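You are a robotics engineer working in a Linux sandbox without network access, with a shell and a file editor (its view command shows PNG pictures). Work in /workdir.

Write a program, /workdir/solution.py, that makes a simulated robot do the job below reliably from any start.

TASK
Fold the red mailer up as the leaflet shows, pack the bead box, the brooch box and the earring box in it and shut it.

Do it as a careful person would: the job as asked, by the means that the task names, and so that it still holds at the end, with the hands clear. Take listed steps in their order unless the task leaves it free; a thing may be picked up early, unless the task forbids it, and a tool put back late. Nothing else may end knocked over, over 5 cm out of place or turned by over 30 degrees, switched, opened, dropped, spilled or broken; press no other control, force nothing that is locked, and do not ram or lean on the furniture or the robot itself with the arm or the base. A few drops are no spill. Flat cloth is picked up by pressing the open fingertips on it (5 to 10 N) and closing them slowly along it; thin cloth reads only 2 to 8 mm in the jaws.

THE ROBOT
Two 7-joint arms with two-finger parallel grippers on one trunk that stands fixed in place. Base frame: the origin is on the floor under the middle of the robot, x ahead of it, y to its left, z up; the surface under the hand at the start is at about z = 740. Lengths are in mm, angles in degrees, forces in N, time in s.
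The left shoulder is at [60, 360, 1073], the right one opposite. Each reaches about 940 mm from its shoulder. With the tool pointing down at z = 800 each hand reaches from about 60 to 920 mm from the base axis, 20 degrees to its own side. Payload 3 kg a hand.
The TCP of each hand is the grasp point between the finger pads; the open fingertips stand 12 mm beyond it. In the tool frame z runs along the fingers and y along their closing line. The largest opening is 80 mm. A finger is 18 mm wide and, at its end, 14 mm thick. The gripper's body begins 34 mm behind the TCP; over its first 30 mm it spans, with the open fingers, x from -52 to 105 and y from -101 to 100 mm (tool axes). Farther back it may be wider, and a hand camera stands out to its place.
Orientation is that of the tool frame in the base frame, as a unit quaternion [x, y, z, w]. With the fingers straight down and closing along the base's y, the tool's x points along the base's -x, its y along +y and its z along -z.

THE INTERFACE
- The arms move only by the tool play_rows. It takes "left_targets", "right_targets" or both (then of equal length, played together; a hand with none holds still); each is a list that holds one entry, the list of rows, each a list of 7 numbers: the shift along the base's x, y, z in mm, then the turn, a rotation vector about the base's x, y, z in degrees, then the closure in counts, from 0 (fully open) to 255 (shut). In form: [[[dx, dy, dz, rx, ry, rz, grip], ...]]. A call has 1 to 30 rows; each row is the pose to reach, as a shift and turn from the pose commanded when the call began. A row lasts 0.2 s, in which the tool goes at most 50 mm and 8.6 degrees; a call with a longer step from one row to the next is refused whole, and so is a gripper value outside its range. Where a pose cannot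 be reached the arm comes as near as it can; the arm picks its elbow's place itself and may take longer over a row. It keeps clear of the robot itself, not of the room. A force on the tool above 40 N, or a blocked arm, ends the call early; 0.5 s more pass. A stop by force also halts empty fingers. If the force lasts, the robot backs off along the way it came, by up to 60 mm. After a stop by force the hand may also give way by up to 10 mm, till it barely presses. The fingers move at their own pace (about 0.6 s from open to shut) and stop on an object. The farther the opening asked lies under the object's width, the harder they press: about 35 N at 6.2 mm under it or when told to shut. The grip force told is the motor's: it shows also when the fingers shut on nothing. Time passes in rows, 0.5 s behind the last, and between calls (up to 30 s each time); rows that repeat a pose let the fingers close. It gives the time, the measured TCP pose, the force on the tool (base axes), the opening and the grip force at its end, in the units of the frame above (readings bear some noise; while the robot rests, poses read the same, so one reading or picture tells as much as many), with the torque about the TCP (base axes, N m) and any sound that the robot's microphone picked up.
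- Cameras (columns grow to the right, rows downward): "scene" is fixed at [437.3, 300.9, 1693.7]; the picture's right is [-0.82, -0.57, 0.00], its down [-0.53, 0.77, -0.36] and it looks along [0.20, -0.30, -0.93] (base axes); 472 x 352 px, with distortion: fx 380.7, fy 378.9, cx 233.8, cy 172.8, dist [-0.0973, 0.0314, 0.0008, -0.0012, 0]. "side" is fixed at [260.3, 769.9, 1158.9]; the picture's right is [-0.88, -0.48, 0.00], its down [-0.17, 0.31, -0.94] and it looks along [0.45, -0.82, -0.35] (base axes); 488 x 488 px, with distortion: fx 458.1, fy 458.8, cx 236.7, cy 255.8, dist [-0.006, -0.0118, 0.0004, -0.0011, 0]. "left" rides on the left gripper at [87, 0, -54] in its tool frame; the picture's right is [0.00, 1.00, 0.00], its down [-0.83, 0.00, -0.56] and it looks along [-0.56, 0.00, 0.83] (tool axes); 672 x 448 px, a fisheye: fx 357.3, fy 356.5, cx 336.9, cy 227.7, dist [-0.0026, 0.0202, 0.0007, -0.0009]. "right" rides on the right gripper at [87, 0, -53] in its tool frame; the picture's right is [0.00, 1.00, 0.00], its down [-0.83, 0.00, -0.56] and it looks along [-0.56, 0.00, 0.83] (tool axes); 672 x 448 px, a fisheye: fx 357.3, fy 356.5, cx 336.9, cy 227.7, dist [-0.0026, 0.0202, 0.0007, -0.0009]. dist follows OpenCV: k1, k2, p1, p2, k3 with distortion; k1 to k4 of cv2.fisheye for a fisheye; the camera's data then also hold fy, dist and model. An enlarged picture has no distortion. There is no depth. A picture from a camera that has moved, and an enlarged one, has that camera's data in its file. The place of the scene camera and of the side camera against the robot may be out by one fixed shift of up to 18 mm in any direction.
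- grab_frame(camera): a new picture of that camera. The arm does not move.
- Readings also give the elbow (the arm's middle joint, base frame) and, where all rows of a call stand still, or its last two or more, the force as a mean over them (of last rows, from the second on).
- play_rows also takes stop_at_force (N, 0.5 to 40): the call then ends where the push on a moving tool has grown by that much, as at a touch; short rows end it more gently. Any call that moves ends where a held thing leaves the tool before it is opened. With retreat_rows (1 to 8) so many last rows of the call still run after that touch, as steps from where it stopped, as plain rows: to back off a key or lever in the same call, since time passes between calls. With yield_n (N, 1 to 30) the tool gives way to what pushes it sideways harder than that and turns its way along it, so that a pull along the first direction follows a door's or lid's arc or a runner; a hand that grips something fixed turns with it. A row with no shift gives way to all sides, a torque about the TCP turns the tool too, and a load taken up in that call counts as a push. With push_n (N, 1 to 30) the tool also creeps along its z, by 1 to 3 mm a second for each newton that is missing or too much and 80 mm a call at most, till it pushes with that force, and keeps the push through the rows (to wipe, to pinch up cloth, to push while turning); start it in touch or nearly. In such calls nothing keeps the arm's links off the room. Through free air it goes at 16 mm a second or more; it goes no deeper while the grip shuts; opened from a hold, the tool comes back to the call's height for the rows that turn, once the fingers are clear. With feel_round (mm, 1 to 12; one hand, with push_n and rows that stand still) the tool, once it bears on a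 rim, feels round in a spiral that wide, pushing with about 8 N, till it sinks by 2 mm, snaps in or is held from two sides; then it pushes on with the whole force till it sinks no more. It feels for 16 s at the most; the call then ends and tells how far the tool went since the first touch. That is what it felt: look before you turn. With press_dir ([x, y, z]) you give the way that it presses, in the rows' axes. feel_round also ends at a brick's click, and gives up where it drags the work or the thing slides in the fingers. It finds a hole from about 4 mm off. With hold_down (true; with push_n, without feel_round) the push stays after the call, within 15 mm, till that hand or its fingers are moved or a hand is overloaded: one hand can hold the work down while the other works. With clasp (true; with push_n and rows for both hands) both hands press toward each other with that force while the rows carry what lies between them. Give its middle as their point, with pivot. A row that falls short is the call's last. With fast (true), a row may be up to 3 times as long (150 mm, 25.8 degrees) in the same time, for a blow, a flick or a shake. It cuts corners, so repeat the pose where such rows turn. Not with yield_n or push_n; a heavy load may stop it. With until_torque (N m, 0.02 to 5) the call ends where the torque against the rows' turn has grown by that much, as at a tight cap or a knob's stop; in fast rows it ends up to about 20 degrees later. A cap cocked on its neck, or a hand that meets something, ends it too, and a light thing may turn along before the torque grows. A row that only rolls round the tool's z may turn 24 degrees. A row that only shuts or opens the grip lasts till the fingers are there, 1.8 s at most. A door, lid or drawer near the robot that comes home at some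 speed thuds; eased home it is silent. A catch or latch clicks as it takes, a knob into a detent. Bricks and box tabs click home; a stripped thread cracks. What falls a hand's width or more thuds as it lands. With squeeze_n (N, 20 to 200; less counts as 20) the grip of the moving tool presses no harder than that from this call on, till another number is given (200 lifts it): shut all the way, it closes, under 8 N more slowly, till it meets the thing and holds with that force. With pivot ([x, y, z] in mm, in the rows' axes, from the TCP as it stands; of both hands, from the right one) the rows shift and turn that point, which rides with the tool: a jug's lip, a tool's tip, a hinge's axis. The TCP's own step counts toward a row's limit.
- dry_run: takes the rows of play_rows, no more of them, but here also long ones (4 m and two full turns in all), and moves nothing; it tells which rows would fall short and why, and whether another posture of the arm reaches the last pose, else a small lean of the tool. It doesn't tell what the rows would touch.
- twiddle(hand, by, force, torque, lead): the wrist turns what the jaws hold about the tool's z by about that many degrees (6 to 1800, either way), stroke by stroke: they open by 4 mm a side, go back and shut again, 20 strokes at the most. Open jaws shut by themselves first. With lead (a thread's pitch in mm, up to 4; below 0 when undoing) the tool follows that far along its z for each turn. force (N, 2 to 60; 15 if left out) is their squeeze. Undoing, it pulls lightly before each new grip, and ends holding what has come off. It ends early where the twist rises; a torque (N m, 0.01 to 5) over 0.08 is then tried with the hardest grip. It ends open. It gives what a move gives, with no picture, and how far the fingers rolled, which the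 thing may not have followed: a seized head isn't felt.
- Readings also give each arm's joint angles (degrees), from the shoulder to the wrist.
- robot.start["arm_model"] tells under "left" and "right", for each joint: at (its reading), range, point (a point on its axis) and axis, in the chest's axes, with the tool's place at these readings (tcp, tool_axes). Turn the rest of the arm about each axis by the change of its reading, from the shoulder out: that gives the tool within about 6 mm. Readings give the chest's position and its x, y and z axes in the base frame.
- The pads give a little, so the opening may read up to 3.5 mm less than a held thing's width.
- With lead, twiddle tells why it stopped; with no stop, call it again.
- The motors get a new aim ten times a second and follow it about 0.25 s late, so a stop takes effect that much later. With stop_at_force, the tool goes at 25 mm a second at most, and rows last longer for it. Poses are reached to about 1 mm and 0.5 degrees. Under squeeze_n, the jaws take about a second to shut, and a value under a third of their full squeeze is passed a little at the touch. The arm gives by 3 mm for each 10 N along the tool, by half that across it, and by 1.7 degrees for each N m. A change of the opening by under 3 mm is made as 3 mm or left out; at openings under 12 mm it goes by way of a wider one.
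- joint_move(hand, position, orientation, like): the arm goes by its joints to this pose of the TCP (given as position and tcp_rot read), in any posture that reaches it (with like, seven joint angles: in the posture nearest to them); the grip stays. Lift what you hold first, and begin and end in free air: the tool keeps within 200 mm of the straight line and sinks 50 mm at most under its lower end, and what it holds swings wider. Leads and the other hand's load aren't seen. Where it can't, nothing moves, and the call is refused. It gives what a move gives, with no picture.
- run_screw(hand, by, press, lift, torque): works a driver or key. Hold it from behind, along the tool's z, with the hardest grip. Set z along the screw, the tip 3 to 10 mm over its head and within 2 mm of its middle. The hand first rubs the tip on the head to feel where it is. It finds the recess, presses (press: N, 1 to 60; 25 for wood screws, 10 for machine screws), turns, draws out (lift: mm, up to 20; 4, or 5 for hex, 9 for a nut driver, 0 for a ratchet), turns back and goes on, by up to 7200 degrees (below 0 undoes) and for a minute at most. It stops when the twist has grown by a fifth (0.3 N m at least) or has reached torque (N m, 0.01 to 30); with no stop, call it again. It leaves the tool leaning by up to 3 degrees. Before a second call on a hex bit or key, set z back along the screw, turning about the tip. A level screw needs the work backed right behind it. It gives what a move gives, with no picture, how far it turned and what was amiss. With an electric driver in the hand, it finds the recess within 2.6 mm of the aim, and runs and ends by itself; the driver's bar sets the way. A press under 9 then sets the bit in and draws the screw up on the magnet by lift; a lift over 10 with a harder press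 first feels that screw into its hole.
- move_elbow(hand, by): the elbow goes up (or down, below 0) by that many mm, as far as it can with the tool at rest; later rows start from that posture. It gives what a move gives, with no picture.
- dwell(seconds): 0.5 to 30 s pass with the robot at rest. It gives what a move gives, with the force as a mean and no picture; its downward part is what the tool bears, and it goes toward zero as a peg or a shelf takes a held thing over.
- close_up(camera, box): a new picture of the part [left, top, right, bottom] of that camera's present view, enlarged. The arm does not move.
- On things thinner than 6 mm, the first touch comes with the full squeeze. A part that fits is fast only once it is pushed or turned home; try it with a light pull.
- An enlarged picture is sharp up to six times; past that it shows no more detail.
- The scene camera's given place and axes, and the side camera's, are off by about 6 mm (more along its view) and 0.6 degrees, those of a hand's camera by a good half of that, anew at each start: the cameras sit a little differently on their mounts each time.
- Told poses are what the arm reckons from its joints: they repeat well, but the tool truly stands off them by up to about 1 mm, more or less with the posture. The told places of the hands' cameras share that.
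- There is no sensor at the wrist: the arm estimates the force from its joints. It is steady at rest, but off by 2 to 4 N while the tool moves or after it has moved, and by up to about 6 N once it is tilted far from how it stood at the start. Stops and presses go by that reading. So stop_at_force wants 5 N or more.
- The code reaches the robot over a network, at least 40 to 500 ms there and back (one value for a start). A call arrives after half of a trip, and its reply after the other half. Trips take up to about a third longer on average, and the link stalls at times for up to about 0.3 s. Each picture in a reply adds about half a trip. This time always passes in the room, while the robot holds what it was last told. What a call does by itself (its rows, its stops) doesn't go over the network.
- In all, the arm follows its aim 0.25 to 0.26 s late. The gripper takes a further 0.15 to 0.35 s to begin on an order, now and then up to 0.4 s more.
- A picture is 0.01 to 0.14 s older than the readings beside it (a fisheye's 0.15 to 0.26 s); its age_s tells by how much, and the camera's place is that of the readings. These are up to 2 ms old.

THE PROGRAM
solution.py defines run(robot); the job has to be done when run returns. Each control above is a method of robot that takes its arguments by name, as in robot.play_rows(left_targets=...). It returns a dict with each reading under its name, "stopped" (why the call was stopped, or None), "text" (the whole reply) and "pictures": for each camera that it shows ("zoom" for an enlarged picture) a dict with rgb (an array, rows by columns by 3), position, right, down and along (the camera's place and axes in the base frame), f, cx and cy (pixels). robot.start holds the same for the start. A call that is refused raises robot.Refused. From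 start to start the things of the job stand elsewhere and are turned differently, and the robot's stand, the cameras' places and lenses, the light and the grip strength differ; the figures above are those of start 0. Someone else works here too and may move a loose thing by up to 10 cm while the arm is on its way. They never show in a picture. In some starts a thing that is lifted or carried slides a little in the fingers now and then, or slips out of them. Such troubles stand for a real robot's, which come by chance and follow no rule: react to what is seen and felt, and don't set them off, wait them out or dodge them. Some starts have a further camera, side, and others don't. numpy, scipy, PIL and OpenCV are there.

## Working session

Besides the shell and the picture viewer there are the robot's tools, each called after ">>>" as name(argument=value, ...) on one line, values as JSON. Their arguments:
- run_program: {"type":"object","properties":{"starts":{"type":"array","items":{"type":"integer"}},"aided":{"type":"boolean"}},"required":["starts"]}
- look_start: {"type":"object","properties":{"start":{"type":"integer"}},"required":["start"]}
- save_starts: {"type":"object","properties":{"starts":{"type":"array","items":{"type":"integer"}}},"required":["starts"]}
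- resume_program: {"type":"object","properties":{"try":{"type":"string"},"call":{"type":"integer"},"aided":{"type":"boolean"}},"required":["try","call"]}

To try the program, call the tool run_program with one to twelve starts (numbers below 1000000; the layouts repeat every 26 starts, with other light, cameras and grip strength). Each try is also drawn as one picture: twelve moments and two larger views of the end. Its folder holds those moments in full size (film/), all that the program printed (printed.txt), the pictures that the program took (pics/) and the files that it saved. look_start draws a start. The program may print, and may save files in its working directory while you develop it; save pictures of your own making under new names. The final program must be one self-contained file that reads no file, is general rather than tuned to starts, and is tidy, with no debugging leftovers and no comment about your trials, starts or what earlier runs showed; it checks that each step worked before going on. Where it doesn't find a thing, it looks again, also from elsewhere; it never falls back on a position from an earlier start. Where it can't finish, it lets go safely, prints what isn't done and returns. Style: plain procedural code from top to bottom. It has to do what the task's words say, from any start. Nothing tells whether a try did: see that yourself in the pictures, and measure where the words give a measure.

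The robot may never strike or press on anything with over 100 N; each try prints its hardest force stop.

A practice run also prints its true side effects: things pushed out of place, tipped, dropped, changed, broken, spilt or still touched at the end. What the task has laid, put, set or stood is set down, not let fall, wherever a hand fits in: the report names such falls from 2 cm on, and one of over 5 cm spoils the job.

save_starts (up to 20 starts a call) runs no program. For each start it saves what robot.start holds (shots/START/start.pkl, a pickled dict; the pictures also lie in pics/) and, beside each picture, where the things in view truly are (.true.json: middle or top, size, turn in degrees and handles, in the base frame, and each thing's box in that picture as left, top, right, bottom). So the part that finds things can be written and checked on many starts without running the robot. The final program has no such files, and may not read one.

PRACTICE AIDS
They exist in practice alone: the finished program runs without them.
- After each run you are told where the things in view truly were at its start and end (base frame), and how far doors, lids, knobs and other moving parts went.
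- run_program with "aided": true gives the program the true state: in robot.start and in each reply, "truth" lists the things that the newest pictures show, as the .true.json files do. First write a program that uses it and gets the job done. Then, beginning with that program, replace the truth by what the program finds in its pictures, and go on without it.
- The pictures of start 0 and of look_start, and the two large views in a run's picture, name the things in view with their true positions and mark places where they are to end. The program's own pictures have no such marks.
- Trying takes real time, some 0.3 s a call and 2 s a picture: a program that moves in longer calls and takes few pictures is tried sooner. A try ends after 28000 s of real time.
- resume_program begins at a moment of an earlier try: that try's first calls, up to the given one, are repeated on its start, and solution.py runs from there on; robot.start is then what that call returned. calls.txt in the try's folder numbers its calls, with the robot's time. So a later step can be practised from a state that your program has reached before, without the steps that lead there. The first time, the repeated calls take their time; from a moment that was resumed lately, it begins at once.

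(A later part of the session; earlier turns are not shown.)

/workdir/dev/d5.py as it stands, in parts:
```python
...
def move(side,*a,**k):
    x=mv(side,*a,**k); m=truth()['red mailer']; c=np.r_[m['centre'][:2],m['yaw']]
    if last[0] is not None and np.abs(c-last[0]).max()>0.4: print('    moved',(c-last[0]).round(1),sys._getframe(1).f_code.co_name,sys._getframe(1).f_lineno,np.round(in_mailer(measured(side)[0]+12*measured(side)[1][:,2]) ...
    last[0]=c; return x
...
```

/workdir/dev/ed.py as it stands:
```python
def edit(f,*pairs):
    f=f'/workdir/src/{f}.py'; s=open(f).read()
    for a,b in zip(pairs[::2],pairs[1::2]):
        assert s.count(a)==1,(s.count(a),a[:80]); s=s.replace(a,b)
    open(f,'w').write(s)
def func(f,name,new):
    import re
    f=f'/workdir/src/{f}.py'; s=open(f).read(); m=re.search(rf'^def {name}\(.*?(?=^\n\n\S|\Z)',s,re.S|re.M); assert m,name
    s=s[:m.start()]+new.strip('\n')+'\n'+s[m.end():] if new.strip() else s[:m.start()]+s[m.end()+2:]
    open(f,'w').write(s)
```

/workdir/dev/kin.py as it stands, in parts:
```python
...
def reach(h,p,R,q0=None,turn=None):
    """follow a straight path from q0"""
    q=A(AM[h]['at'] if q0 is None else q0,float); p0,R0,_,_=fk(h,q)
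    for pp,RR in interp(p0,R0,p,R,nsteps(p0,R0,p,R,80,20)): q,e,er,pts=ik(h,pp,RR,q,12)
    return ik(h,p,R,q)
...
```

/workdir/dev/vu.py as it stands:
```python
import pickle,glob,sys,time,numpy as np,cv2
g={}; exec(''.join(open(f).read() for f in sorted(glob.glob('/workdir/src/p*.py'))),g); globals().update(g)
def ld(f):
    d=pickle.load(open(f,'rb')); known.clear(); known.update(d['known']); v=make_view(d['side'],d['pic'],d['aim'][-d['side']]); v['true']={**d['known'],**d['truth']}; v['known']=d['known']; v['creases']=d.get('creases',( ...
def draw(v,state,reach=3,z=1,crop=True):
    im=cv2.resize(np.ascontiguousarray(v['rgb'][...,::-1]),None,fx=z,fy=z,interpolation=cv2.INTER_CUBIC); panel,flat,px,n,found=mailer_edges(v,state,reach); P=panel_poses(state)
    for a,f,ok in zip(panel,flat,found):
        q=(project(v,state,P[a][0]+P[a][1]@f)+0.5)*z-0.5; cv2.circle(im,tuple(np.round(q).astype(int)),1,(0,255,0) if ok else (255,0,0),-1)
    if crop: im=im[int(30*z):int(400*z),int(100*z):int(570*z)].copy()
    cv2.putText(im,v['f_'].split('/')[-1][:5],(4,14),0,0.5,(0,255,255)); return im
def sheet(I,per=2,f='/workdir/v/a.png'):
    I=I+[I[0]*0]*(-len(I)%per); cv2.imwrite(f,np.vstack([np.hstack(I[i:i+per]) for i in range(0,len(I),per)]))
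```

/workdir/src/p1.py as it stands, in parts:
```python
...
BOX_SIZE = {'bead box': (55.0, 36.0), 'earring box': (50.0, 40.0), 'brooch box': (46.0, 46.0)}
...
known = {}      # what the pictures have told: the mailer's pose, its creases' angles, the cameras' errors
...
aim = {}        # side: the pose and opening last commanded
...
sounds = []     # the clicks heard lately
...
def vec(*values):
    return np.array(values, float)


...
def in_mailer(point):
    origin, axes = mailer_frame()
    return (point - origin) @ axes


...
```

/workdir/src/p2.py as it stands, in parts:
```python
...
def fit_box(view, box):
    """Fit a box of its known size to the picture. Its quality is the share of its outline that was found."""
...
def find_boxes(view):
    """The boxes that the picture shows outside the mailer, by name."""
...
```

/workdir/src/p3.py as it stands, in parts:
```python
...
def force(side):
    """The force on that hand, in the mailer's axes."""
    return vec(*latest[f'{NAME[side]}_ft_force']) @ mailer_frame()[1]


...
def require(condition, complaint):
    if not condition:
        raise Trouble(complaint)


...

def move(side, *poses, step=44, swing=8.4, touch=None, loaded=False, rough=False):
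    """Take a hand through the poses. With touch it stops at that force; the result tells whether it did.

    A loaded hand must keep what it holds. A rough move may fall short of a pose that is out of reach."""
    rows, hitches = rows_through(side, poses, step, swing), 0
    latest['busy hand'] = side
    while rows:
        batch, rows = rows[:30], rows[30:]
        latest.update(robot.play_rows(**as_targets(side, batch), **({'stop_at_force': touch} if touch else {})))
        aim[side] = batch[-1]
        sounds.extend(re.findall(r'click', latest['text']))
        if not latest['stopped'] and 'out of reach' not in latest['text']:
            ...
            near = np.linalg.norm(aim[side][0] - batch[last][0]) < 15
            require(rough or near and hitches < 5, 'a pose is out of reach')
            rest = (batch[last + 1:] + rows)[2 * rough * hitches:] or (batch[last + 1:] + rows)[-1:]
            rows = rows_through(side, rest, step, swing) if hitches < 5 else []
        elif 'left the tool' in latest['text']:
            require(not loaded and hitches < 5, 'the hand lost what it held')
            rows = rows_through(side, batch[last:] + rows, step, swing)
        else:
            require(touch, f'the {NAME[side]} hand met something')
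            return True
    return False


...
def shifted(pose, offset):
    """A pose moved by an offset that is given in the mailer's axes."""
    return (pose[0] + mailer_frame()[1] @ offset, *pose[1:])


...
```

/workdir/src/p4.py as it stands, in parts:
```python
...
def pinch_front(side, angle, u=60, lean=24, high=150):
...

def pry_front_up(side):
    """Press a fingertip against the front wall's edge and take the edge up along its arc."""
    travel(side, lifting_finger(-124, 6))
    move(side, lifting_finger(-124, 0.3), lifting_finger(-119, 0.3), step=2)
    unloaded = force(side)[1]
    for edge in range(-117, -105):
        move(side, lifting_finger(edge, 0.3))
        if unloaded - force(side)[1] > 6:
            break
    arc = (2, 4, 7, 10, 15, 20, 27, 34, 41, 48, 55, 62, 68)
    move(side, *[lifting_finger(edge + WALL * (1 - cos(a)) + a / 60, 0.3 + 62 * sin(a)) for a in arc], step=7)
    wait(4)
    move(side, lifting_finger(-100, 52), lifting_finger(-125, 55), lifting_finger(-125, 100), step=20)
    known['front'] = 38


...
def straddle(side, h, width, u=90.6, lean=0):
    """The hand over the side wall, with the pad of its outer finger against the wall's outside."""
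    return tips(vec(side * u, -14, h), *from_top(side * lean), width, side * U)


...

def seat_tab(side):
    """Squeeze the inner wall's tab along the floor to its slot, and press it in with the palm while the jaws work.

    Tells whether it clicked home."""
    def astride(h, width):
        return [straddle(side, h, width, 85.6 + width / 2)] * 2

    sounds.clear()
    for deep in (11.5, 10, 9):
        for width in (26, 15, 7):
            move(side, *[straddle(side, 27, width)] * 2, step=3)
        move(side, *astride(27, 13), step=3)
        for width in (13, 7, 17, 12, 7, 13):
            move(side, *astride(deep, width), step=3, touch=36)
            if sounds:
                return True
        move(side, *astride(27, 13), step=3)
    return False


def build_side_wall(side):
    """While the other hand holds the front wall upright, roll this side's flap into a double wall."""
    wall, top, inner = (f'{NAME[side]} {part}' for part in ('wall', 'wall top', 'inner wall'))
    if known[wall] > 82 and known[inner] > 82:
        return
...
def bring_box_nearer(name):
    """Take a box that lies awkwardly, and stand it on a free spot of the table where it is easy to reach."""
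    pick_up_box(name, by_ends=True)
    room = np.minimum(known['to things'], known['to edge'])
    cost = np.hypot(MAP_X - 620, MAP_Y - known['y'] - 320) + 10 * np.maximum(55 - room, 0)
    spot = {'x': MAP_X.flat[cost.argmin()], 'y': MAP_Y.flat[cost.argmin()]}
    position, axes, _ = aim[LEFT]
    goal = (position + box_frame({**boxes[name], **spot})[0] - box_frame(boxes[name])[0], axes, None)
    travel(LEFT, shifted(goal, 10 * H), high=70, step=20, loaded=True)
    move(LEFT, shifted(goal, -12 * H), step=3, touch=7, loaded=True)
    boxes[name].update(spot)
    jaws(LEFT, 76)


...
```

View /workdir/v/a.png

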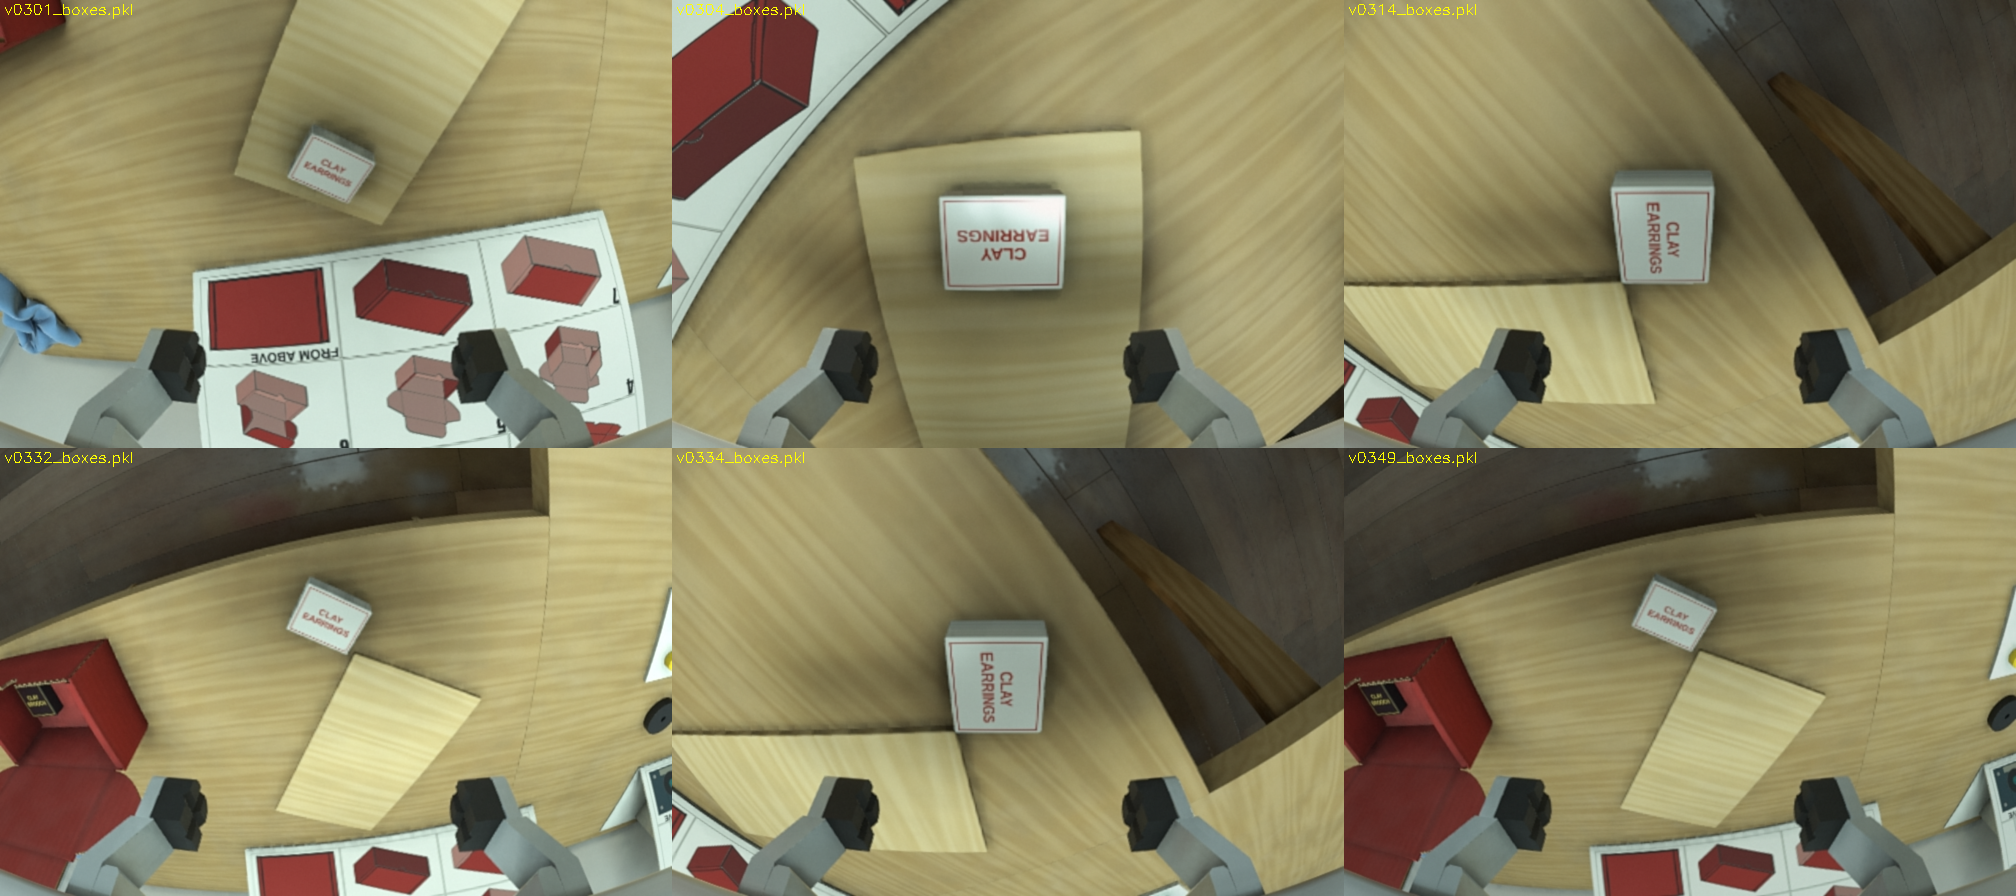

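```bash
cd /workdir/runs; for s in 35 36 50; do echo == $s; grep -E "seat|nudge|roll_flap" 030_start$s/log.txt | cut -c1-190 | head -40; done; sed -n 60,97p ../dev/sim.py | cut -c1-260
```

```text
== 35
  nudge_back_wall c179 t414 M-0.3,0.1,0.4 F=90 B=84 Lfe=78 Lbe=77 Rfe=85 Rbe=78
  roll_flap c191 t430 M-0.6,0.5,0.1 F=90 B=80 Lfe=78 Lbe=77 Rfe=89 Rbe=90 Ro=89 Rt=77 Ri=66
   seat start [70.5, -13.9, 27.5] F[-1, -1, 2] w39.7 g0 M-0.6,0.5,0.1 F=90 B=80 Rfe=89 Rbe=90 Ro=88 Rt=77 Ri=66
   seat (27, 26, 90.6, 0, 0) [77.4, -13.3, 27.3] F[-1, -2, -1] w26.2 g2 M-0.6,0.7,0.4 F=90 B=80 Rfe=89 Rbe=89 Ro=89 Rt=76 Ri=82
   seat (27, 15, 90.6, 0, 0) [82.6, -14.0, 27.6] F[0, -1, -2] w14.7 g4 M-0.4,0.3,0.1 F=90 B=80 Rfe=89 Rbe=89 Ro=89 Rt=74 Ri=99
   seat (27, 6, 90.6, 0, 0) [85.4, -14.0, 27.5] F[-4, -1, 1] w9.1 g15 M0.5,0.1,0.4 F=90 B=81 Rfe=90 Rbe=90 Ro=90 Rt=68 Ri=112
   seat (19, 6, 90.6, 0, 0) [85.5, -13.6, 27.1] F[-3, -7, 18] w9.1 g16 M0.5,0.1,0.4 F=90 B=81 Rfe=90 Rbe=90 Ro=90 Rt=70 Ri=110
   seat (17, 6, 90.6, 0, 0) [85.6, -13.1, 25.5] F[-3, -7, 20] w9.3 g16 M0.5,0.1,0.4 F=90 B=81 Rfe=90 Rbe=90 Ro=90 Rt=72 Ri=108
   seat (17, 13, 90.6, 0, 0) [84.7, -13.4, 21.2] F[4, -2, 8] w12.3 g0 M-0.6,0.3,0.1 F=90 B=81 Rfe=90 Rbe=91 Ro=90 Rt=72 Ri=107
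   seat (17, 6, 90.6, 0, 0) [85.1, -13.2, 21.1] F[-5, -3, 8] w9.1 g24 M-0.1,0.1,0.5 F=89 B=82 Rfe=90 Rbe=90 Ro=90 Rt=74 Ri=106
   seat (17, 17, 90.6, 0, 0) [83.2, -12.8, 20.5] F[5, -2, 9] w17.3 g0 M-1.2,0.6,0.5 F=89 B=82 Rfe=90 Rbe=91 Ro=90 Rt=78 Ri=101
   seat (27, 26, 90.6, 0, 0) [77.4, -13.8, 26.7] F[1, 0, -2] w26.2 g0 M-0.6,0.7,0.4 F=90 B=82 Rfe=90 Rbe=90 Ro=90 Rt=78 Ri=102
   seat (27, 15, 90.6, 0, 0) [83.2, -14.0, 26.6] F[0, 0, -1] w15.2 g0 M-0.6,0.7,0.4 F=90 B=82 Rfe=90 Rbe=89 Ro=90 Rt=77 Ri=102
   seat (27, 6, 90.6, 0, 0) [86.3, -13.9, 26.6] F[-5, -2, -1] w9.1 g24 M0.8,0.5,0.5 F=89 B=82 Rfe=90 Rbe=89 Ro=90 Rt=76 Ri=104
   seat (16, 6, 90.6, 0, 0) [86.1, -13.6, 26.3] F[-3, -9, 26] w9.3 g24 M0.8,0.7,0.5 F=89 B=82 Rfe=90 Rbe=89 Ro=90 Rt=77 Ri=103
  ! c218 t450 go<seat_tab heard: click
   seat (14, 6, 90.6, 0, 0) [86.0, -13.4, 26.1] F[-2, -10, 28] w9.3 g24 M0.8,0.7,0.5 F=89 B=82 Rfe=90 Rbe=89 Ro=90 Rt=80 Ri=100
  roll_flap c257 t528 M-1.3,-0.6,0.0 F=90 Lfe=90 Lbe=90 Lo=90 Lt=99 Li=40 Rfe=90 Rbe=89 Ro=90 Rt=80 Ri=99
   seat start [-70.3, -14.4, 27.9] F[1, 2, 2] w40.3 g1 M-1.3,-0.6,0.0 F=90 Lfe=90 Lbe=90 Lo=90 Lt=99 Li=40
   seat (27, 26, 90.6, 0, 0) [-77.2, -14.4, 27.3] F[1, 4, -1] w25.9 g2 M-1.3,-1.1,0.2 F=90 Lfe=90 Lbe=90 Lo=90 Lt=99 Li=56
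   seat (27, 15, 90.6, 0, 0) [-81.8, -14.2, 28.4] F[3, 3, -1] w19.0 g18 M-2.3,-0.6,0.0 F=90 Lfe=89 Lbe=89 Lo=89 Lt=90 Li=75
   seat (27, 6, 90.6, 0, 0) [-86.9, -13.8, 29.5] F[2, 2, 4] w9.1 g18 M-2.3,-0.2,0.2 F=89 Lfe=90 Lbe=90 Lo=90 Lt=69 Li=111
   seat (19, 6, 90.6, 0, 0) [-86.8, -13.7, 29.1] F[-2, -2, 19] w9.1 g20 M-2.3,-0.4,0.2 F=89 Lfe=90 Lbe=90 Lo=90 Lt=73 Li=107
  ! c268 t537 go<seat_tab heard: click
   seat (17, 6, 90.6, 0, 0) [-86.7, -13.6, 28.3] F[-2, -4, 21] w9.4 g20 M-2.3,-0.4,0.2 F=89 Lfe=90 Lbe=90 Lo=90 Lt=80 Li=100
== 36
  nudge_back_wall c201 t464 M-0.7,0.8,0.2 F=90 B=83 Lfe=81 Lbe=77 Rfe=85 Rbe=78
  roll_flap c213 t481 M-0.4,0.7,0.0 F=90 B=79 Lfe=81 Lbe=77 Rfe=89 Rbe=89 Ro=88 Rt=75 Ri=68
   seat start [70.6, -14.6, 27.5] F[-1, 2, 2] w40.0 g1 M-0.4,0.7,0.0 F=90 B=79 Rfe=89 Rbe=89 Ro=88 Rt=75 Ri=68
   seat (27, 26, 90.6, 0, 0) [77.3, -14.5, 27.6] F[-2, 1, -2] w25.0 g1 M-0.6,0.9,0.3 F=90 B=80 Rfe=89 Rbe=89 Ro=89 Rt=73 Ri=86
   seat (27, 15, 90.6, 0, 0) [82.3, -14.1, 26.9] F[-3, 0, -2] w15.4 g2 M0.2,0.7,0.0 F=90 B=80 Rfe=89 Rbe=89 Ro=89 Rt=72 Ri=100
   seat (27, 6, 90.6, 0, 0) [86.2, -14.6, 26.7] F[-6, 0, -2] w9.0 g28 M1.2,0.3,0.0 F=90 B=80 Rfe=90 Rbe=90 Ro=90 Rt=69 Ri=111
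   seat (19, 6, 90.6, 0, 0) [86.2, -14.5, 26.6] F[-4, -6, 16] w9.0 g29 M1.2,0.3,0.0 F=90 B=80 Rfe=90 Rbe=90 Ro=90 Rt=69 Ri=111
   seat (17, 6, 90.6, 0, 0) [86.1, -14.4, 26.6] F[-4, -8, 20] w9.0 g29 M1.2,0.3,0.0 F=90 B=81 Rfe=90 Rbe=90 Ro=90 Rt=69 Ri=111
  ! c226 t492 go<seat_tab stopped in row 3 (right hand): the force on the tool passed its limit at 40 N (the readings are from after the stop); the commanded pose is now the measured one
== 50
  nudge_back_wall c184 t420 M0.8,0.2,0.5 F=90 B=83 Lfe=80 Lbe=77 Rfe=85 Rbe=79
  roll_flap c196 t437 M0.6,0.2,0.3 F=90 B=80 Lfe=80 Lbe=77 Rfe=90 Rbe=90 Ro=90 Rt=67 Ri=76
   seat start [70.9, -14.4, 27.3] F[-3, 0, 1] w40.0 g1 M0.6,0.2,0.3 F=90 B=80 Rfe=90 Rbe=89 Ro=90 Rt=67 Ri=76
   seat (27, 26, 90.6, 0, 0) [77.9, -14.6, 26.4] F[0, 0, 2] w24.4 g2 M0.0,0.1,0.3 F=90 B=81 Rfe=90 Rbe=90 Ro=90 Rt=67 Ri=93
   seat (27, 15, 90.6, 0, 0) [83.2, -14.4, 26.5] F[-1, -1, 0] w14.8 g1 M0.2,0.3,0.3 F=90 B=81 Rfe=89 Rbe=89 Ro=89 Rt=69 Ri=104
   seat (27, 6, 90.6, 0, 0) [86.5, -14.7, 26.7] F[-5, 0, 0] w9.2 g13 M1.6,0.3,0.3 F=90 B=81 Rfe=90 Rbe=90 Ro=90 Rt=68 Ri=112
   seat (19, 6, 90.6, 0, 0) [86.6, -14.2, 25.6] F[-4, -5, 14] w9.2 g13 M1.4,0.2,0.3 F=90 B=81 Rfe=90 Rbe=90 Ro=90 Rt=69 Ri=111
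   seat (17, 6, 90.6, 0, 0) [86.7, -13.6, 24.0] F[-2, -4, 16] w9.2 g12 M1.4,0.2,0.3 F=90 B=81 Rfe=90 Rbe=90 Ro=90 Rt=69 Ri=111
   seat (17, 13, 90.6, 0, 0) [84.2, -13.3, 21.5] F[1, -3, 11] w12.2 g0 M0.6,0.4,0.3 F=90 B=81 Rfe=90 Rbe=90 Ro=90 Rt=70 Ri=108
   seat (17, 6, 90.6, 0, 0) [86.0, -13.2, 21.4] F[-5, 0, 8] w9.2 g16 M0.8,0.2,0.4 F=90 B=81 Rfe=90 Rbe=90 Ro=90 Rt=70 Ri=110
   seat (17, 17, 90.6, 0, 0) [84.0, -12.5, 21.3] F[2, -1, 13] w17.0 g0 M-0.4,0.7,0.5 F=90 B=81 Rfe=90 Rbe=91 Ro=90 Rt=69 Ri=110
   seat (27, 26, 90.6, 0, 0) [78.1, -14.8, 25.5] F[1, 0, -2] w24.8 g1 M0.6,0.2,0.3 F=90 B=81 Rfe=90 Rbe=90 Ro=90 Rt=62 Ri=98
   seat (27, 15, 90.6, 0, 0) [82.7, -14.7, 26.4] F[-2, -1, 0] w15.2 g1 M0.6,0.2,0.3 F=90 B=81 Rfe=89 Rbe=89 Ro=90 Rt=63 Ri=109
   seat (27, 6, 90.6, 0, 0) [86.9, -14.8, 26.5] F[-3, -2, 0] w8.9 g22 M1.6,0.3,0.3 F=90 B=81 Rfe=90 Rbe=90 Ro=90 Rt=65 Ri=115
   seat (16, 6, 90.6, 0, 0) [86.3, -14.2, 25.6] F[-1, -11, 23] w8.9 g22 M1.0,0.4,0.3 F=90 B=81 Rfe=90 Rbe=90 Ro=90 Rt=66 Ri=114
   seat (14, 6, 90.6, 0, 0) [86.1, -13.8, 24.7] F[-1, -12, 26] w9.2 g21 M1.0,0.4,0.3 F=89 B=81 Rfe=90 Rbe=90 Ro=90 Rt=66 Ri=114
   seat (14, 13, 90.6, 0, 0) [84.8, -12.9, 21.1] F[1, -4, 16] w12.9 g0 M0.5,1.2,0.3 F=89 B=81 Rfe=90 Rbe=91 Ro=90 Rt=72 Ri=107
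   seat (14, 6, 90.6, 0, 0) [85.7, -13.0, 20.7] F[-5, -1, 12] w9.2 g21 M0.5,1.0,0.5 F=89 B=82 Rfe=90 Rbe=90 Ro=90 Rt=74 Ri=106
   seat (14, 17, 90.6, 0, 0) [83.9, -12.5, 20.4] F[5, -4, 13] w17.0 g0 M-0.3,0.9,0.7 F=89 B=82 Rfe=90 Rbe=91 Ro=90 Rt=78 Ri=101
  ! c231 t461 go<seat_tab heard: click
   seat (15, 12, 90.6, 0, 0) [84.3, -12.5, 20.2] F[0, -1, 11] w12.2 g0 M-0.3,0.9,0.7 F=89 B=82 Rfe=90 Rbe=90 Ro=90 Rt=80 Ri=99
  roll_flap c270 t537 M-1.0,-0.3,-0.3 F=90 Lfe=90 Lbe=90 Lo=90 Lt=99 Li=42 Rfe=90 Rbe=89 Ro=90 Rt=80 Ri=100
   seat start [-70.1, -14.2, 26.8] F[1, 1, 3] w39.6 g1 M-1.0,-0.3,-0.3 F=90 Lfe=90 Lbe=90 Lo=90 Lt=99 Li=42
   seat (27, 26, 90.6, 0, 0) [-77.4, -14.0, 27.0] F[-1, -1, 1] w25.2 g2 M-1.0,-0.3,-0.3 F=90 Lfe=90 Lbe=90 Lo=90 Lt=99 Li=58
   seat (27, 15, 90.6, 0, 0) [-81.6, -13.8, 27.5] F[2, -1, 2] w19.6 g17 M-2.1,-0.1,0.0 F=90 Lfe=89 Lbe=89 Lo=89 Lt=90 Li=74
   seat (27, 6, 90.6, 0, 0) [-87.0, -13.3, 29.7] F[-2, -3, 10] w9.2 g33 M-2.0,0.6,-0.3 F=88 Lfe=90 Lbe=90 Lo=90 Lt=69 Li=111
   seat (19, 6, 90.6, 0, 0) [-86.2, -13.4, 29.2] F[-2, -6, 18] w9.2 g23 M-2.1,0.9,0.0 F=89 Lfe=90 Lbe=90 Lo=90 Lt=70 Li=110
  ! c281 t546 go<seat_tab heard: click
   seat (17, 6, 90.6, 0, 0) [-86.1, -12.7, 26.1] F[0, -5, 17] w9.2 g14 M-1.8,0.6,-0.3 F=89 Lfe=90 Lbe=90 Lo=90 Lt=82 Li=99
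        act=''.join(f'<position joint="{h}f1" kp="22000" forcerange="-70 70"/>' for h in('left','right'))
        eq=''.join(f'<joint joint1="{h}f1" joint2="{h}f-1" solref="0.002 1"/>' for h in('left','right'))
        xml=f'''<mujoco><option timestep="0.001" integrator="implicitfast" cone="elliptic" impratio="30"><flag multiccd="enable"/></option>
        <default><geom friction="{min(mu,0.6)}" solref="0.003 1" solimp="0.97 0.995 0.001"/></default><asset>{assets}</asset>
        <worldbody><geom name="table" type="plane" size="2 2 .1" pos="0 0 0.74"/>{w}</worldbody><equality>{eq}</equality><actuator>{act}</actuator></mujoco>'''
        s.m=m=mujoco.MjModel.from_xml_string(xml); s.d=mujoco.MjData(m)
        s.hq=A([m.joint(p[0]).qposadr[0] for p in PAN[1:]]); s.names=[p[0] for p in PAN[1:]]; s.top=np.zeros(len(s.hq)); s.rest=s.top*0; s.locked={}; s.hj=A([m.joint(p[0]).id for p in PAN[1:]]); s.My=A([p[5] for p in PAN[1:]])*k/170
        s.cmd={'left':(A([533.9,313.6,991.7]),Rot.from_quat([0,1,0,0])),'right':(A([555.,-180.8,995.8]),Rot.from_quat([0,1,0,0]))}
        s.w={'left':80.,'right':80.}; s.wt=dict(s.w); s.q={h:A(kin.AM[h]['at'],float) for h in s.w}
        for h in s.cmd:
            s.aim(h,*s.cmd[h]); a=m.joint(h+'0').qposadr[0]; s.d.qpos[a:a+7]=m.qpos_spring[a:a+7]; s.d.qpos[a+8:a+10]=0.04
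        s.d.ctrl[:]=0.04; s.notes=[]; s.run(0.2); s.start=s.reply()
    def aim(s,h,p,R):
        a=s.m.joint(h+'0').qposadr[0]; q=R.as_quat(); s.m.qpos_spring[a:a+3]=p/1000; s.m.qpos_spring[a+3:a+7]=q[[3,0,1,2]]
    def law(s):
        t=np.degrees(s.top); t2=np.maximum(t,17); now=np.degrees(s.d.qpos[s.hq])
        s.rest=np.maximum(s.rest,0.5*np.maximum(0,t-7)); s.rest+=np.maximum(0,0.6*(now-4)-s.rest)*(t>14)*0.005/3.5
        s.m.qpos_spring[s.hq]=np.radians(s.rest)
        s.m.jnt_stiffness[s.hj]=s.My*(1+s.peak*np.exp(-(t2-17)/30))/np.radians(t2-s.setf*(t2-7))
    def force(s,h):
        a=s.m.joint(h+'0').qposadr[0]; v=s.m.joint(h+'0').dofadr[0]
        return 6700*(s.d.qpos[a:a+3]-s.m.qpos_spring[a:a+3])+130*s.d.qvel[v:v+3]
    def run(s,t,f=None):
        n=int(round(t/0.005)); m,d=s.m,s.d
        for i in range(n):
            if f: f((i+1)/n)
            for j,h in enumerate(('left','right')):
                s.w[h]+=np.clip(s.wt[h]-s.w[h],-0.65,0.65); d.ctrl[j]=s.w[h]/2000
            mujoco.mj_step(m,d,5)
            s.top=np.maximum(s.top,d.qpos[s.hq]); s.law()
            for side in('left','right'):
                ii=[s.names.index(side+n) for n in(' outer wall',' wall top',' inner wall')]; a=np.degrees(d.qpos[s.hq[ii]])
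                if not getattr(s,'nolock',0) and side not in s.locked and a[0]>84 and a.sum()>265: s.locked[side]=ii; s.notes.append('click '+side)
                if side in s.locked:
                    m.qpos_spring[s.hq[ii]]=np.pi/2
                    for k in ii: m.jnt_stiffness[m.joint(s.names[k]).id]=3
        for i in range(d.ncon):
            c=d.contact[i]; a,b=m.geom(c.geom1).name,m.geom(c.geom2).name
```

```bash
cd /workdir/runs; cat > /tmp/a.py <<'E'
import cv2,numpy as np,glob
I=[cv2.resize(cv2.imread(f'/workdir/runs/{f}_zoom.png'),(640,640)) for f in('032_start65/pics/233','032_start65/pics/269','032_start65/pics/349')]
fs=sorted(glob.glob('/workdir/runs/032_start62/pics/*zoom.png'))[-4:-1]; print(fs)
J=[cv2.resize(cv2.imread(f),(640,640)) for f in fs]
cv2.imwrite('/workdir/v/a.png',np.vstack([np.hstack(I),np.hstack(J)]))
E
python /tmp/a.py
```

```text
['/workdir/runs/032_start62/pics/075_zoom.png', '/workdir/runs/032_start62/pics/085_zoom.png', '/workdir/runs/032_start62/pics/089_zoom.png']
```

View /workdir/v/a.png

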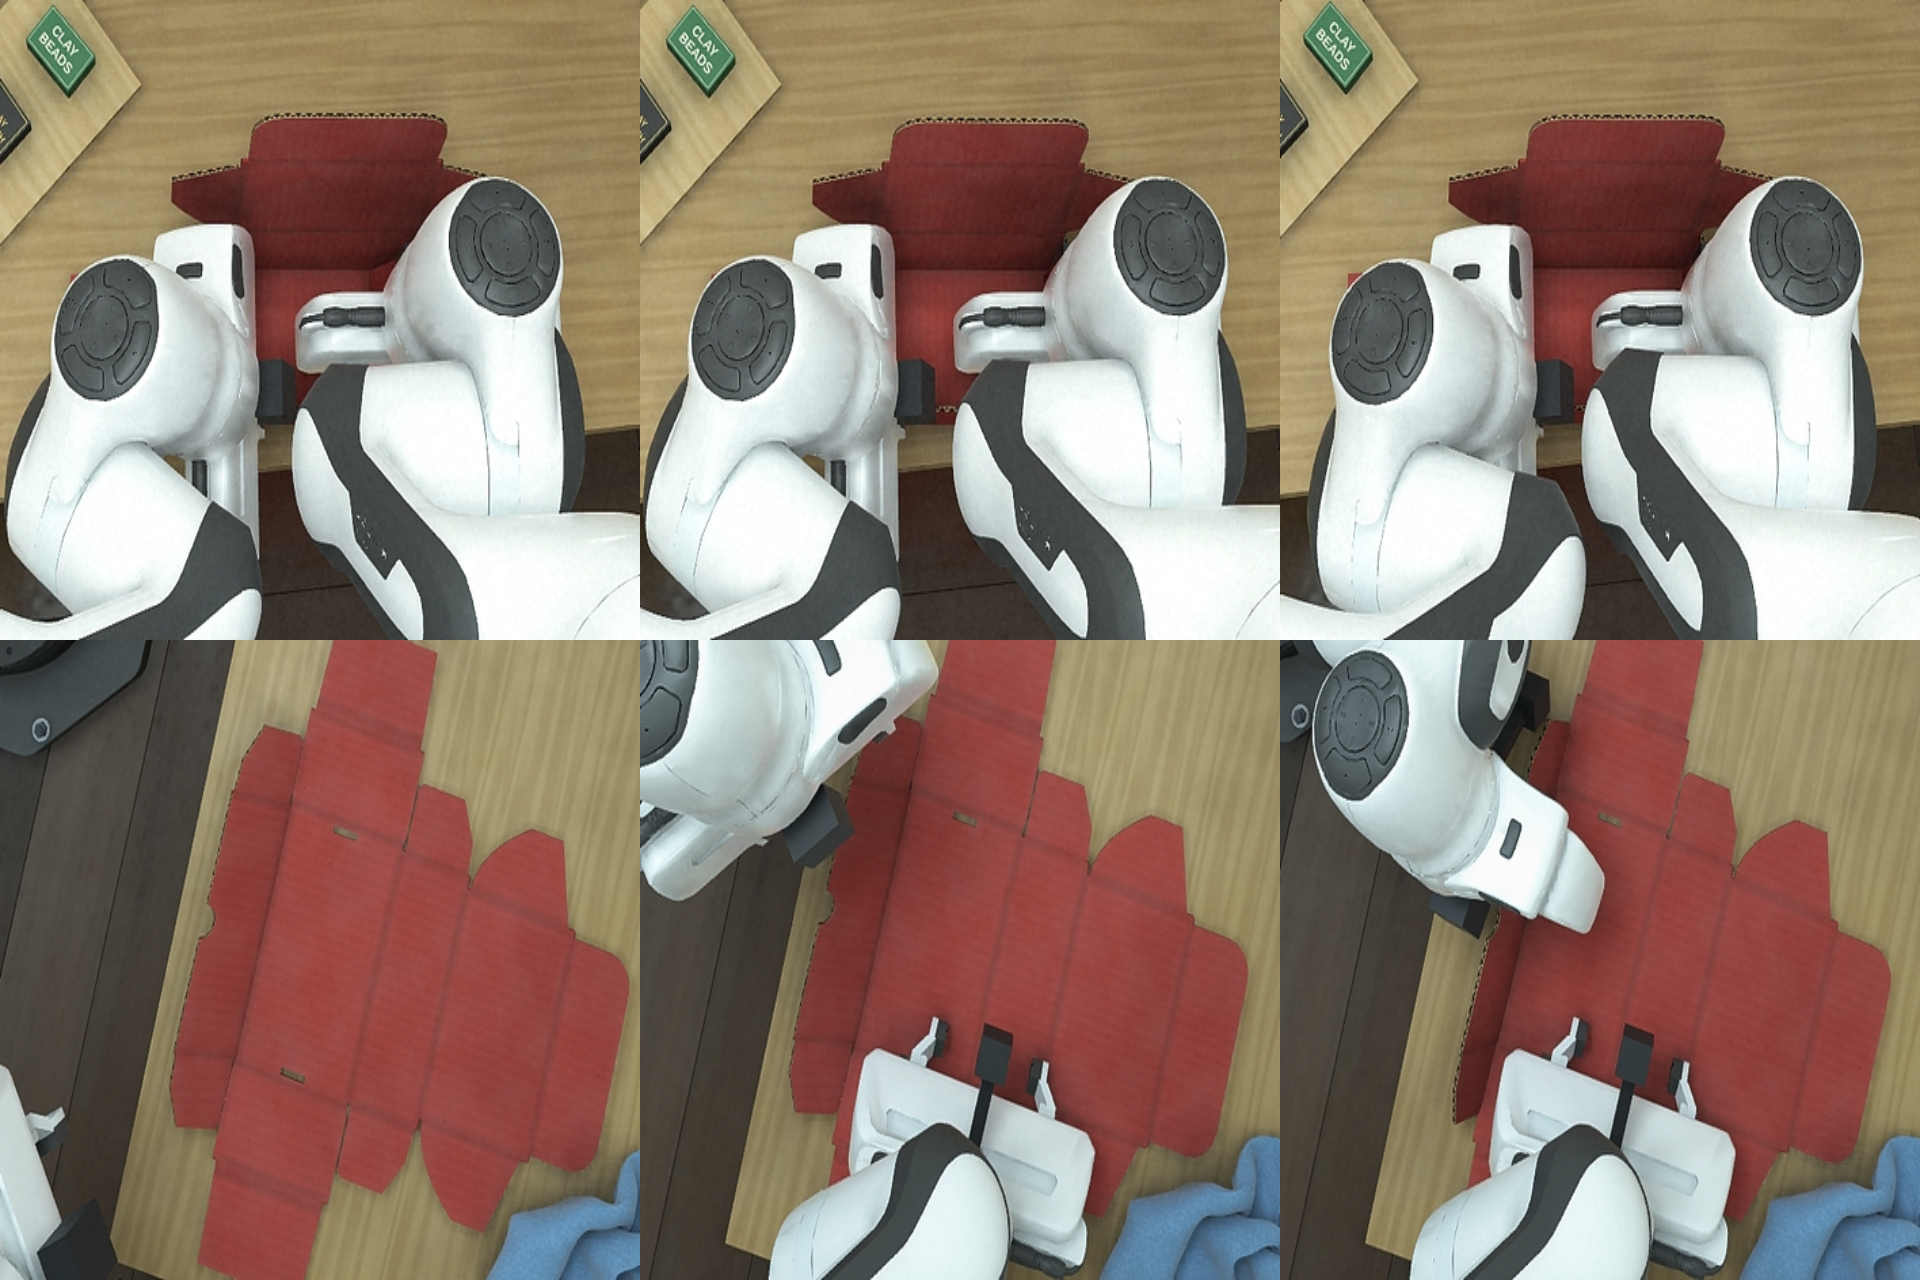

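```bash
cd /workdir/dev; cat > e17.py <<'E'
from ed import *
func('p4','seat_tab','''
def seat_tab(side):
    """Press the wall's top down on the ears, squeeze the tab along the floor to its slot and press it in.

    The palm presses, and the jaws work meanwhile to ease the friction. Tells whether the tab clicked home."""
    def astride(h, width, u=90.6):
        move(side, *[straddle(side, h, width, u)] * 2, step=3, firm=True)

    sounds.clear()
    for load in (28, 33, 33):
        astride(27, 40)
        astride(10, 40)
        deep = 11 - 0.45 * (load - np.clip(force(side)[2], 17, 30))
        astride(27, 40)
        for width in (26, 15, 7):
            astride(27, width)
        astride(27, 13, 92)
        for width in (13, 7, 13, 7, 17, 7, 13):
            astride(deep, width, 85.6 + width / 2)
            if sounds and width > 7:
                return True
        astride(27, 13, 92)
    return bool(sounds)
''')
edit('p3',"touch=None, loaded=False, rough=False):","touch=None, firm=False, loaded=False, rough=False):",
"    A loaded hand must keep what it holds. A rough move may fall short of a pose that is out of reach.","    A firm move may end at the robot's own force limit. A loaded hand must keep what it holds. A rough move\n    may fall short of a pose that is out of reach.",
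"require(touch, f'the","require(touch or firm, f'the")
edit('p4',"""        pry_front_up(side)
    pinch_front(""","""        pry_front_up(side)
    move(-side, shifted(aim[-side], 3 * H))
    pinch_front(""","np.maximum(55 - room, 0)","np.maximum(75 - room, 0)")
E
python e17.py; cat > b3.py <<'E'
from vu import *
import itertools
def test(f,hs=(5,0)):
    v=ld(f); T=v['T']; o=f[-28:]
    for n in BOX_SIZE:
        if n not in T or np.abs(in_mailer(vec(*T[n]['centre']))[:2]).max()<95: continue
        o+=f" | {n[:2]} z{T[n]['centre'][2]-known['z']-8:.0f}"
        for h in hs:
            b=fit_box(v,dict(name=n,x=T[n]['centre'][0],y=T[n]['centre'][1],z=known['z']+8+h,yaw=T[n]['yaw'])); o+=f" {b['quality']:.2f}({np.hypot(b['x']-T[n]['centre'][0],b['y']-T[n]['centre'][1]):.1f})"
    print(o,[(k[:2],round(b['quality'],2)) for k,b in find_boxes(v).items()])
for f in sorted(glob.glob('/workdir/runs/032_start76/v*_boxes.pkl')+glob.glob('/workdir/runs/030_start[35]*/v*_boxes.pkl')): test(f,(8,5,2.5,0))
E
python b3.py
```

```text
/030_start35/v0004_boxes.pkl | be z6 0.97(6.3) 0.92(5.1) 0.88(4.0) 0.88(3.0) | ea z6 0.95(7.1) 0.92(6.1) 0.94(5.9) 0.98(6.1) | br z6 0.98(6.9) 0.97(5.6) 1.00(4.7) 1.00(4.0) [('ea', np.float64(0.94)), ('br', np.float64(0.98)), ('be', np.float64(0.92))]
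/030_start35/v0279_boxes.pkl | be z5 0.94(1.0) 0.92(0.8) 0.91(1.8) 0.86(2.8) | ea z5 1.00(1.6) 1.00(1.8) 0.98(3.6) 0.98(5.5) | br z5 0.91(1.3) 0.98(0.4) 1.00(1.6) 1.00(2.8) [('ea', np.float64(1.0)), ('br', np.float64(0.98)), ('be', np.float64(0.92))]
/030_start35/v0281_boxes.pkl | be z5 1.00(1.7) 1.00(1.6) 1.00(2.5) 0.95(3.3) | ea z5 0.90(2.1) 0.92(3.5) 0.94(6.7) 0.94(10.0) | br z5 0.69(1.3) 0.80(1.5) 0.84(3.2) 0.88(4.9) [('ea', np.float64(0.92)), ('br', np.float64(0.84)), ('be', np.float64(1.0))]
/030_start35/v0296_boxes.pkl | ea z5 0.87(1.4) 0.85(0.2) 0.84(1.4) 0.82(2.9) | br z5 0.91(0.9) 0.92(0.6) 0.95(1.9) 0.94(3.1) [('ea', np.float64(0.85)), ('br', np.float64(0.92))]
/030_start35/v0298_boxes.pkl | ea z5 0.94(1.5) 0.85(0.8) 0.84(1.9) 0.79(3.1) | br z5 0.69(1.1) 0.94(1.2) 0.94(3.0) 0.91(4.8) [('ea', np.float64(0.84)), ('br', np.float64(0.94))]
/030_start35/v0313_boxes.pkl | br z5 0.84(1.5) 0.84(0.3) 0.83(1.1) 0.84(2.3) [('br', np.float64(0.83))]
/030_start35/v0315_boxes.pkl | br z5 0.84(1.9) 0.98(0.3) 0.98(1.5) 0.94(2.8) [('br', np.float64(0.97))]
/030_start35/v0317_boxes.pkl | br z5 0.84(1.6) 0.97(0.8) 0.92(1.5) 0.94(2.6) [('br', np.float64(0.98))]
/030_start36/v0004_boxes.pkl | be z6 0.98(1.8) 0.98(4.3) 1.00(6.3) 1.00(8.4) | ea z6 1.00(1.3) 0.97(2.5) 0.89(3.6) 0.81(4.6) | br z6 0.97(1.4) 0.97(3.3) 1.00(4.8) 0.98(6.4) [('be', np.float64(0.98)), ('br', np.float64(0.97)), ('ea', np.float64(0.97))]
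/030_start50/v0004_boxes.pkl | be z6 0.92(4.5) 0.97(6.2) 0.92(8.1) 0.95(9.9) | ea z6 0.92(3.2) 0.95(6.9) 0.95(10.1) 0.95(13.3) | br z6 0.91(3.7) 0.95(6.0) 0.97(8.2) 0.98(10.6) [('ea', np.float64(0.94)), ('br', np.float64(0.95)), ('be', np.float64(0.97))]
/030_start50/v0292_boxes.pkl | be z5 0.98(2.3) 1.00(2.2) 1.00(2.7) 0.94(3.4) | ea z5 0.98(1.1) 0.98(3.4) 0.98(6.0) 0.98(8.6) | br z5 0.69(2.1) 0.72(2.3) 0.84(3.4) 0.97(5.0) [('ea', np.float64(0.98)), ('br', np.float64(0.72)), ('be', np.float64(1.0))]
/030_start50/v0294_boxes.pkl | be z5 0.89(3.7) 0.88(2.1) 0.88(1.0) 0.83(1.4) | ea z5 0.92(2.2) 0.94(3.0) 0.94(5.9) 0.97(8.9) | br z5 0.80(2.9) 0.95(2.2) 0.95(3.1) 0.95(4.5) [('ea', np.float64(0.94)), ('br', np.float64(0.98)), ('be', np.float64(0.88))]
/030_start50/v0309_boxes.pkl | ea z5 1.00(1.8) 1.00(0.8) 1.00(1.6) 1.00(2.8) | br z5 1.00(1.4) 1.00(1.0) 1.00(1.1) 1.00(1.6) [('ea', np.float64(1.0)), ('br', np.float64(1.0))]
/030_start50/v0311_boxes.pkl | ea z5 1.00(3.8) 1.00(0.7) 1.00(3.0) 0.89(5.7) | br z5 0.78(4.5) 0.88(0.9) 0.98(2.5) 0.98(6.0) [('ea', np.float64(1.0)), ('br', np.float64(0.95))]
/030_start50/v0328_boxes.pkl | ea z5 1.00(2.4) 1.00(1.2) 1.00(1.6) 1.00(2.7) | br z5 1.00(1.8) 1.00(1.3) 1.00(1.2) 1.00(1.5) [('ea', np.float64(1.0)), ('br', np.float64(0.98))]
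/030_start50/v0330_boxes.pkl | ea z5 1.00(3.6) 0.94(0.7) 0.98(3.0) 0.77(6.2) | br z5 0.94(4.7) 1.00(0.3) 1.00(4.0) 1.00(7.9) [('ea', np.float64(0.97)), ('br', np.float64(1.0))]
/030_start50/v0346_boxes.pkl | ea z5 1.00(2.0) 1.00(1.1) 1.00(1.8) 1.00(2.9) | br z5 0.41(1.8) 0.38(1.2) 0.39(1.0) 0.42(1.1) [('ea', np.float64(1.0))]
/030_start50/v0348_boxes.pkl | ea z5 0.97(4.1) 0.97(0.8) 0.95(2.8) 0.82(5.8) | br z5 0.94(5.2) 1.00(0.8) 1.00(3.5) 1.00(7.4) [('ea', np.float64(0.98)), ('br', np.float64(1.0))]
/030_start50/v0364_boxes.pkl | ea z5 1.00(2.3) 1.00(1.5) 1.00(2.1) 1.00(3.1) | br z5 0.34(1.8) 0.44(1.6) 0.39(1.3) 0.39(1.1) [('ea', np.float64(1.0))]
/030_start50/v0366_boxes.pkl | ea z5 1.00(4.3) 1.00(1.1) 0.98(2.6) 0.84(5.6) | br z5 0.94(5.3) 1.00(1.0) 1.00(3.5) 1.00(7.4) [('ea', np.float64(0.98)), ('br', np.float64(1.0))]
/032_start76/v0004_boxes.pkl | be z6 0.95(8.2) 0.97(8.4) 0.95(9.1) 0.97(10.2) | ea z6 0.92(9.1) 0.94(11.0) 1.00(13.3) 1.00(15.9) | br z6 0.88(7.8) 0.98(8.5) 0.98(9.8) 0.98(11.5) [('ea', np.float64(0.94)), ('br', np.float64(0.98)), ('be', np.float64(0.98))]
/032_start76/v0265_boxes.pkl | be z6 0.88(1.0) 0.88(0.3) 0.86(1.5) 0.78(2.7) | ea z6 0.98(0.5) 0.98(2.9) 0.98(5.7) 0.98(8.4) | br z6 0.64(1.3) 0.66(0.8) 0.80(2.3) 0.95(3.9) [('ea', np.float64(0.98)), ('br', np.float64(0.69)), ('be', np.float64(0.88))]
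/032_start76/v0267_boxes.pkl | be z6 0.83(1.9) 0.80(1.5) 0.80(2.3) 0.78(3.4) | ea z6 0.77(2.2) 0.79(1.5) 0.81(4.6) 0.82(7.5) | br z6 0.56(2.0) 0.77(1.1) 0.92(1.9) 0.94(3.3) [('ea', np.float64(0.79)), ('br', np.float64(0.72)), ('be', np.float64(0.78))]
/032_start76/v0283_boxes.pkl | ea z6 1.00(0.9) 1.00(1.8) 1.00(3.6) 1.00(5.5) | br z6 0.92(1.3) 0.95(1.0) 0.94(1.8) 0.92(2.8) [('ea', np.float64(1.0)), ('br', np.float64(0.95))]
/032_start76/v0285_boxes.pkl | ea z6 1.00(1.1) 0.98(2.8) 1.00(6.0) 0.73(9.0) | br z6 0.80(2.8) 0.70(0.9) 0.62(2.7) 0.55(5.1) [('ea', np.float64(1.0)), ('br', np.float64(0.72))]
/032_start76/v0301_boxes.pkl | ea z6 0.87(0.9) 0.84(1.0) 0.84(2.6) 0.87(4.2) [('ea', np.float64(0.85))]
/032_start76/v0304_boxes.pkl | ea z6 0.98(2.6) 0.97(2.8) 0.98(3.3) 0.77(4.5) [('ea', np.float64(0.97))]
/032_start76/v0314_boxes.pkl | ea z-0 0.56(4.6) 0.63(2.8) 0.63(1.6) 0.52(0.8) []
/032_start76/v0332_boxes.pkl | ea z-0 0.81(3.5) 0.81(1.8) 0.81(0.6) 0.81(1.1) [('ea', np.float64(0.81))]
/032_start76/v0334_boxes.pkl | ea z-0 0.52(6.6) 0.56(4.6) 0.56(2.1) 0.47(1.1) []
/032_start76/v0349_boxes.pkl | ea z-0 0.81(3.5) 0.81(1.9) 0.79(0.6) 0.77(0.8) [('ea', np.float64(0.81))]
/032_start76/v0351_boxes.pkl | ea z-0 0.56(7.2) 0.50(4.8) 0.50(2.3) 0.42(1.0) []
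```

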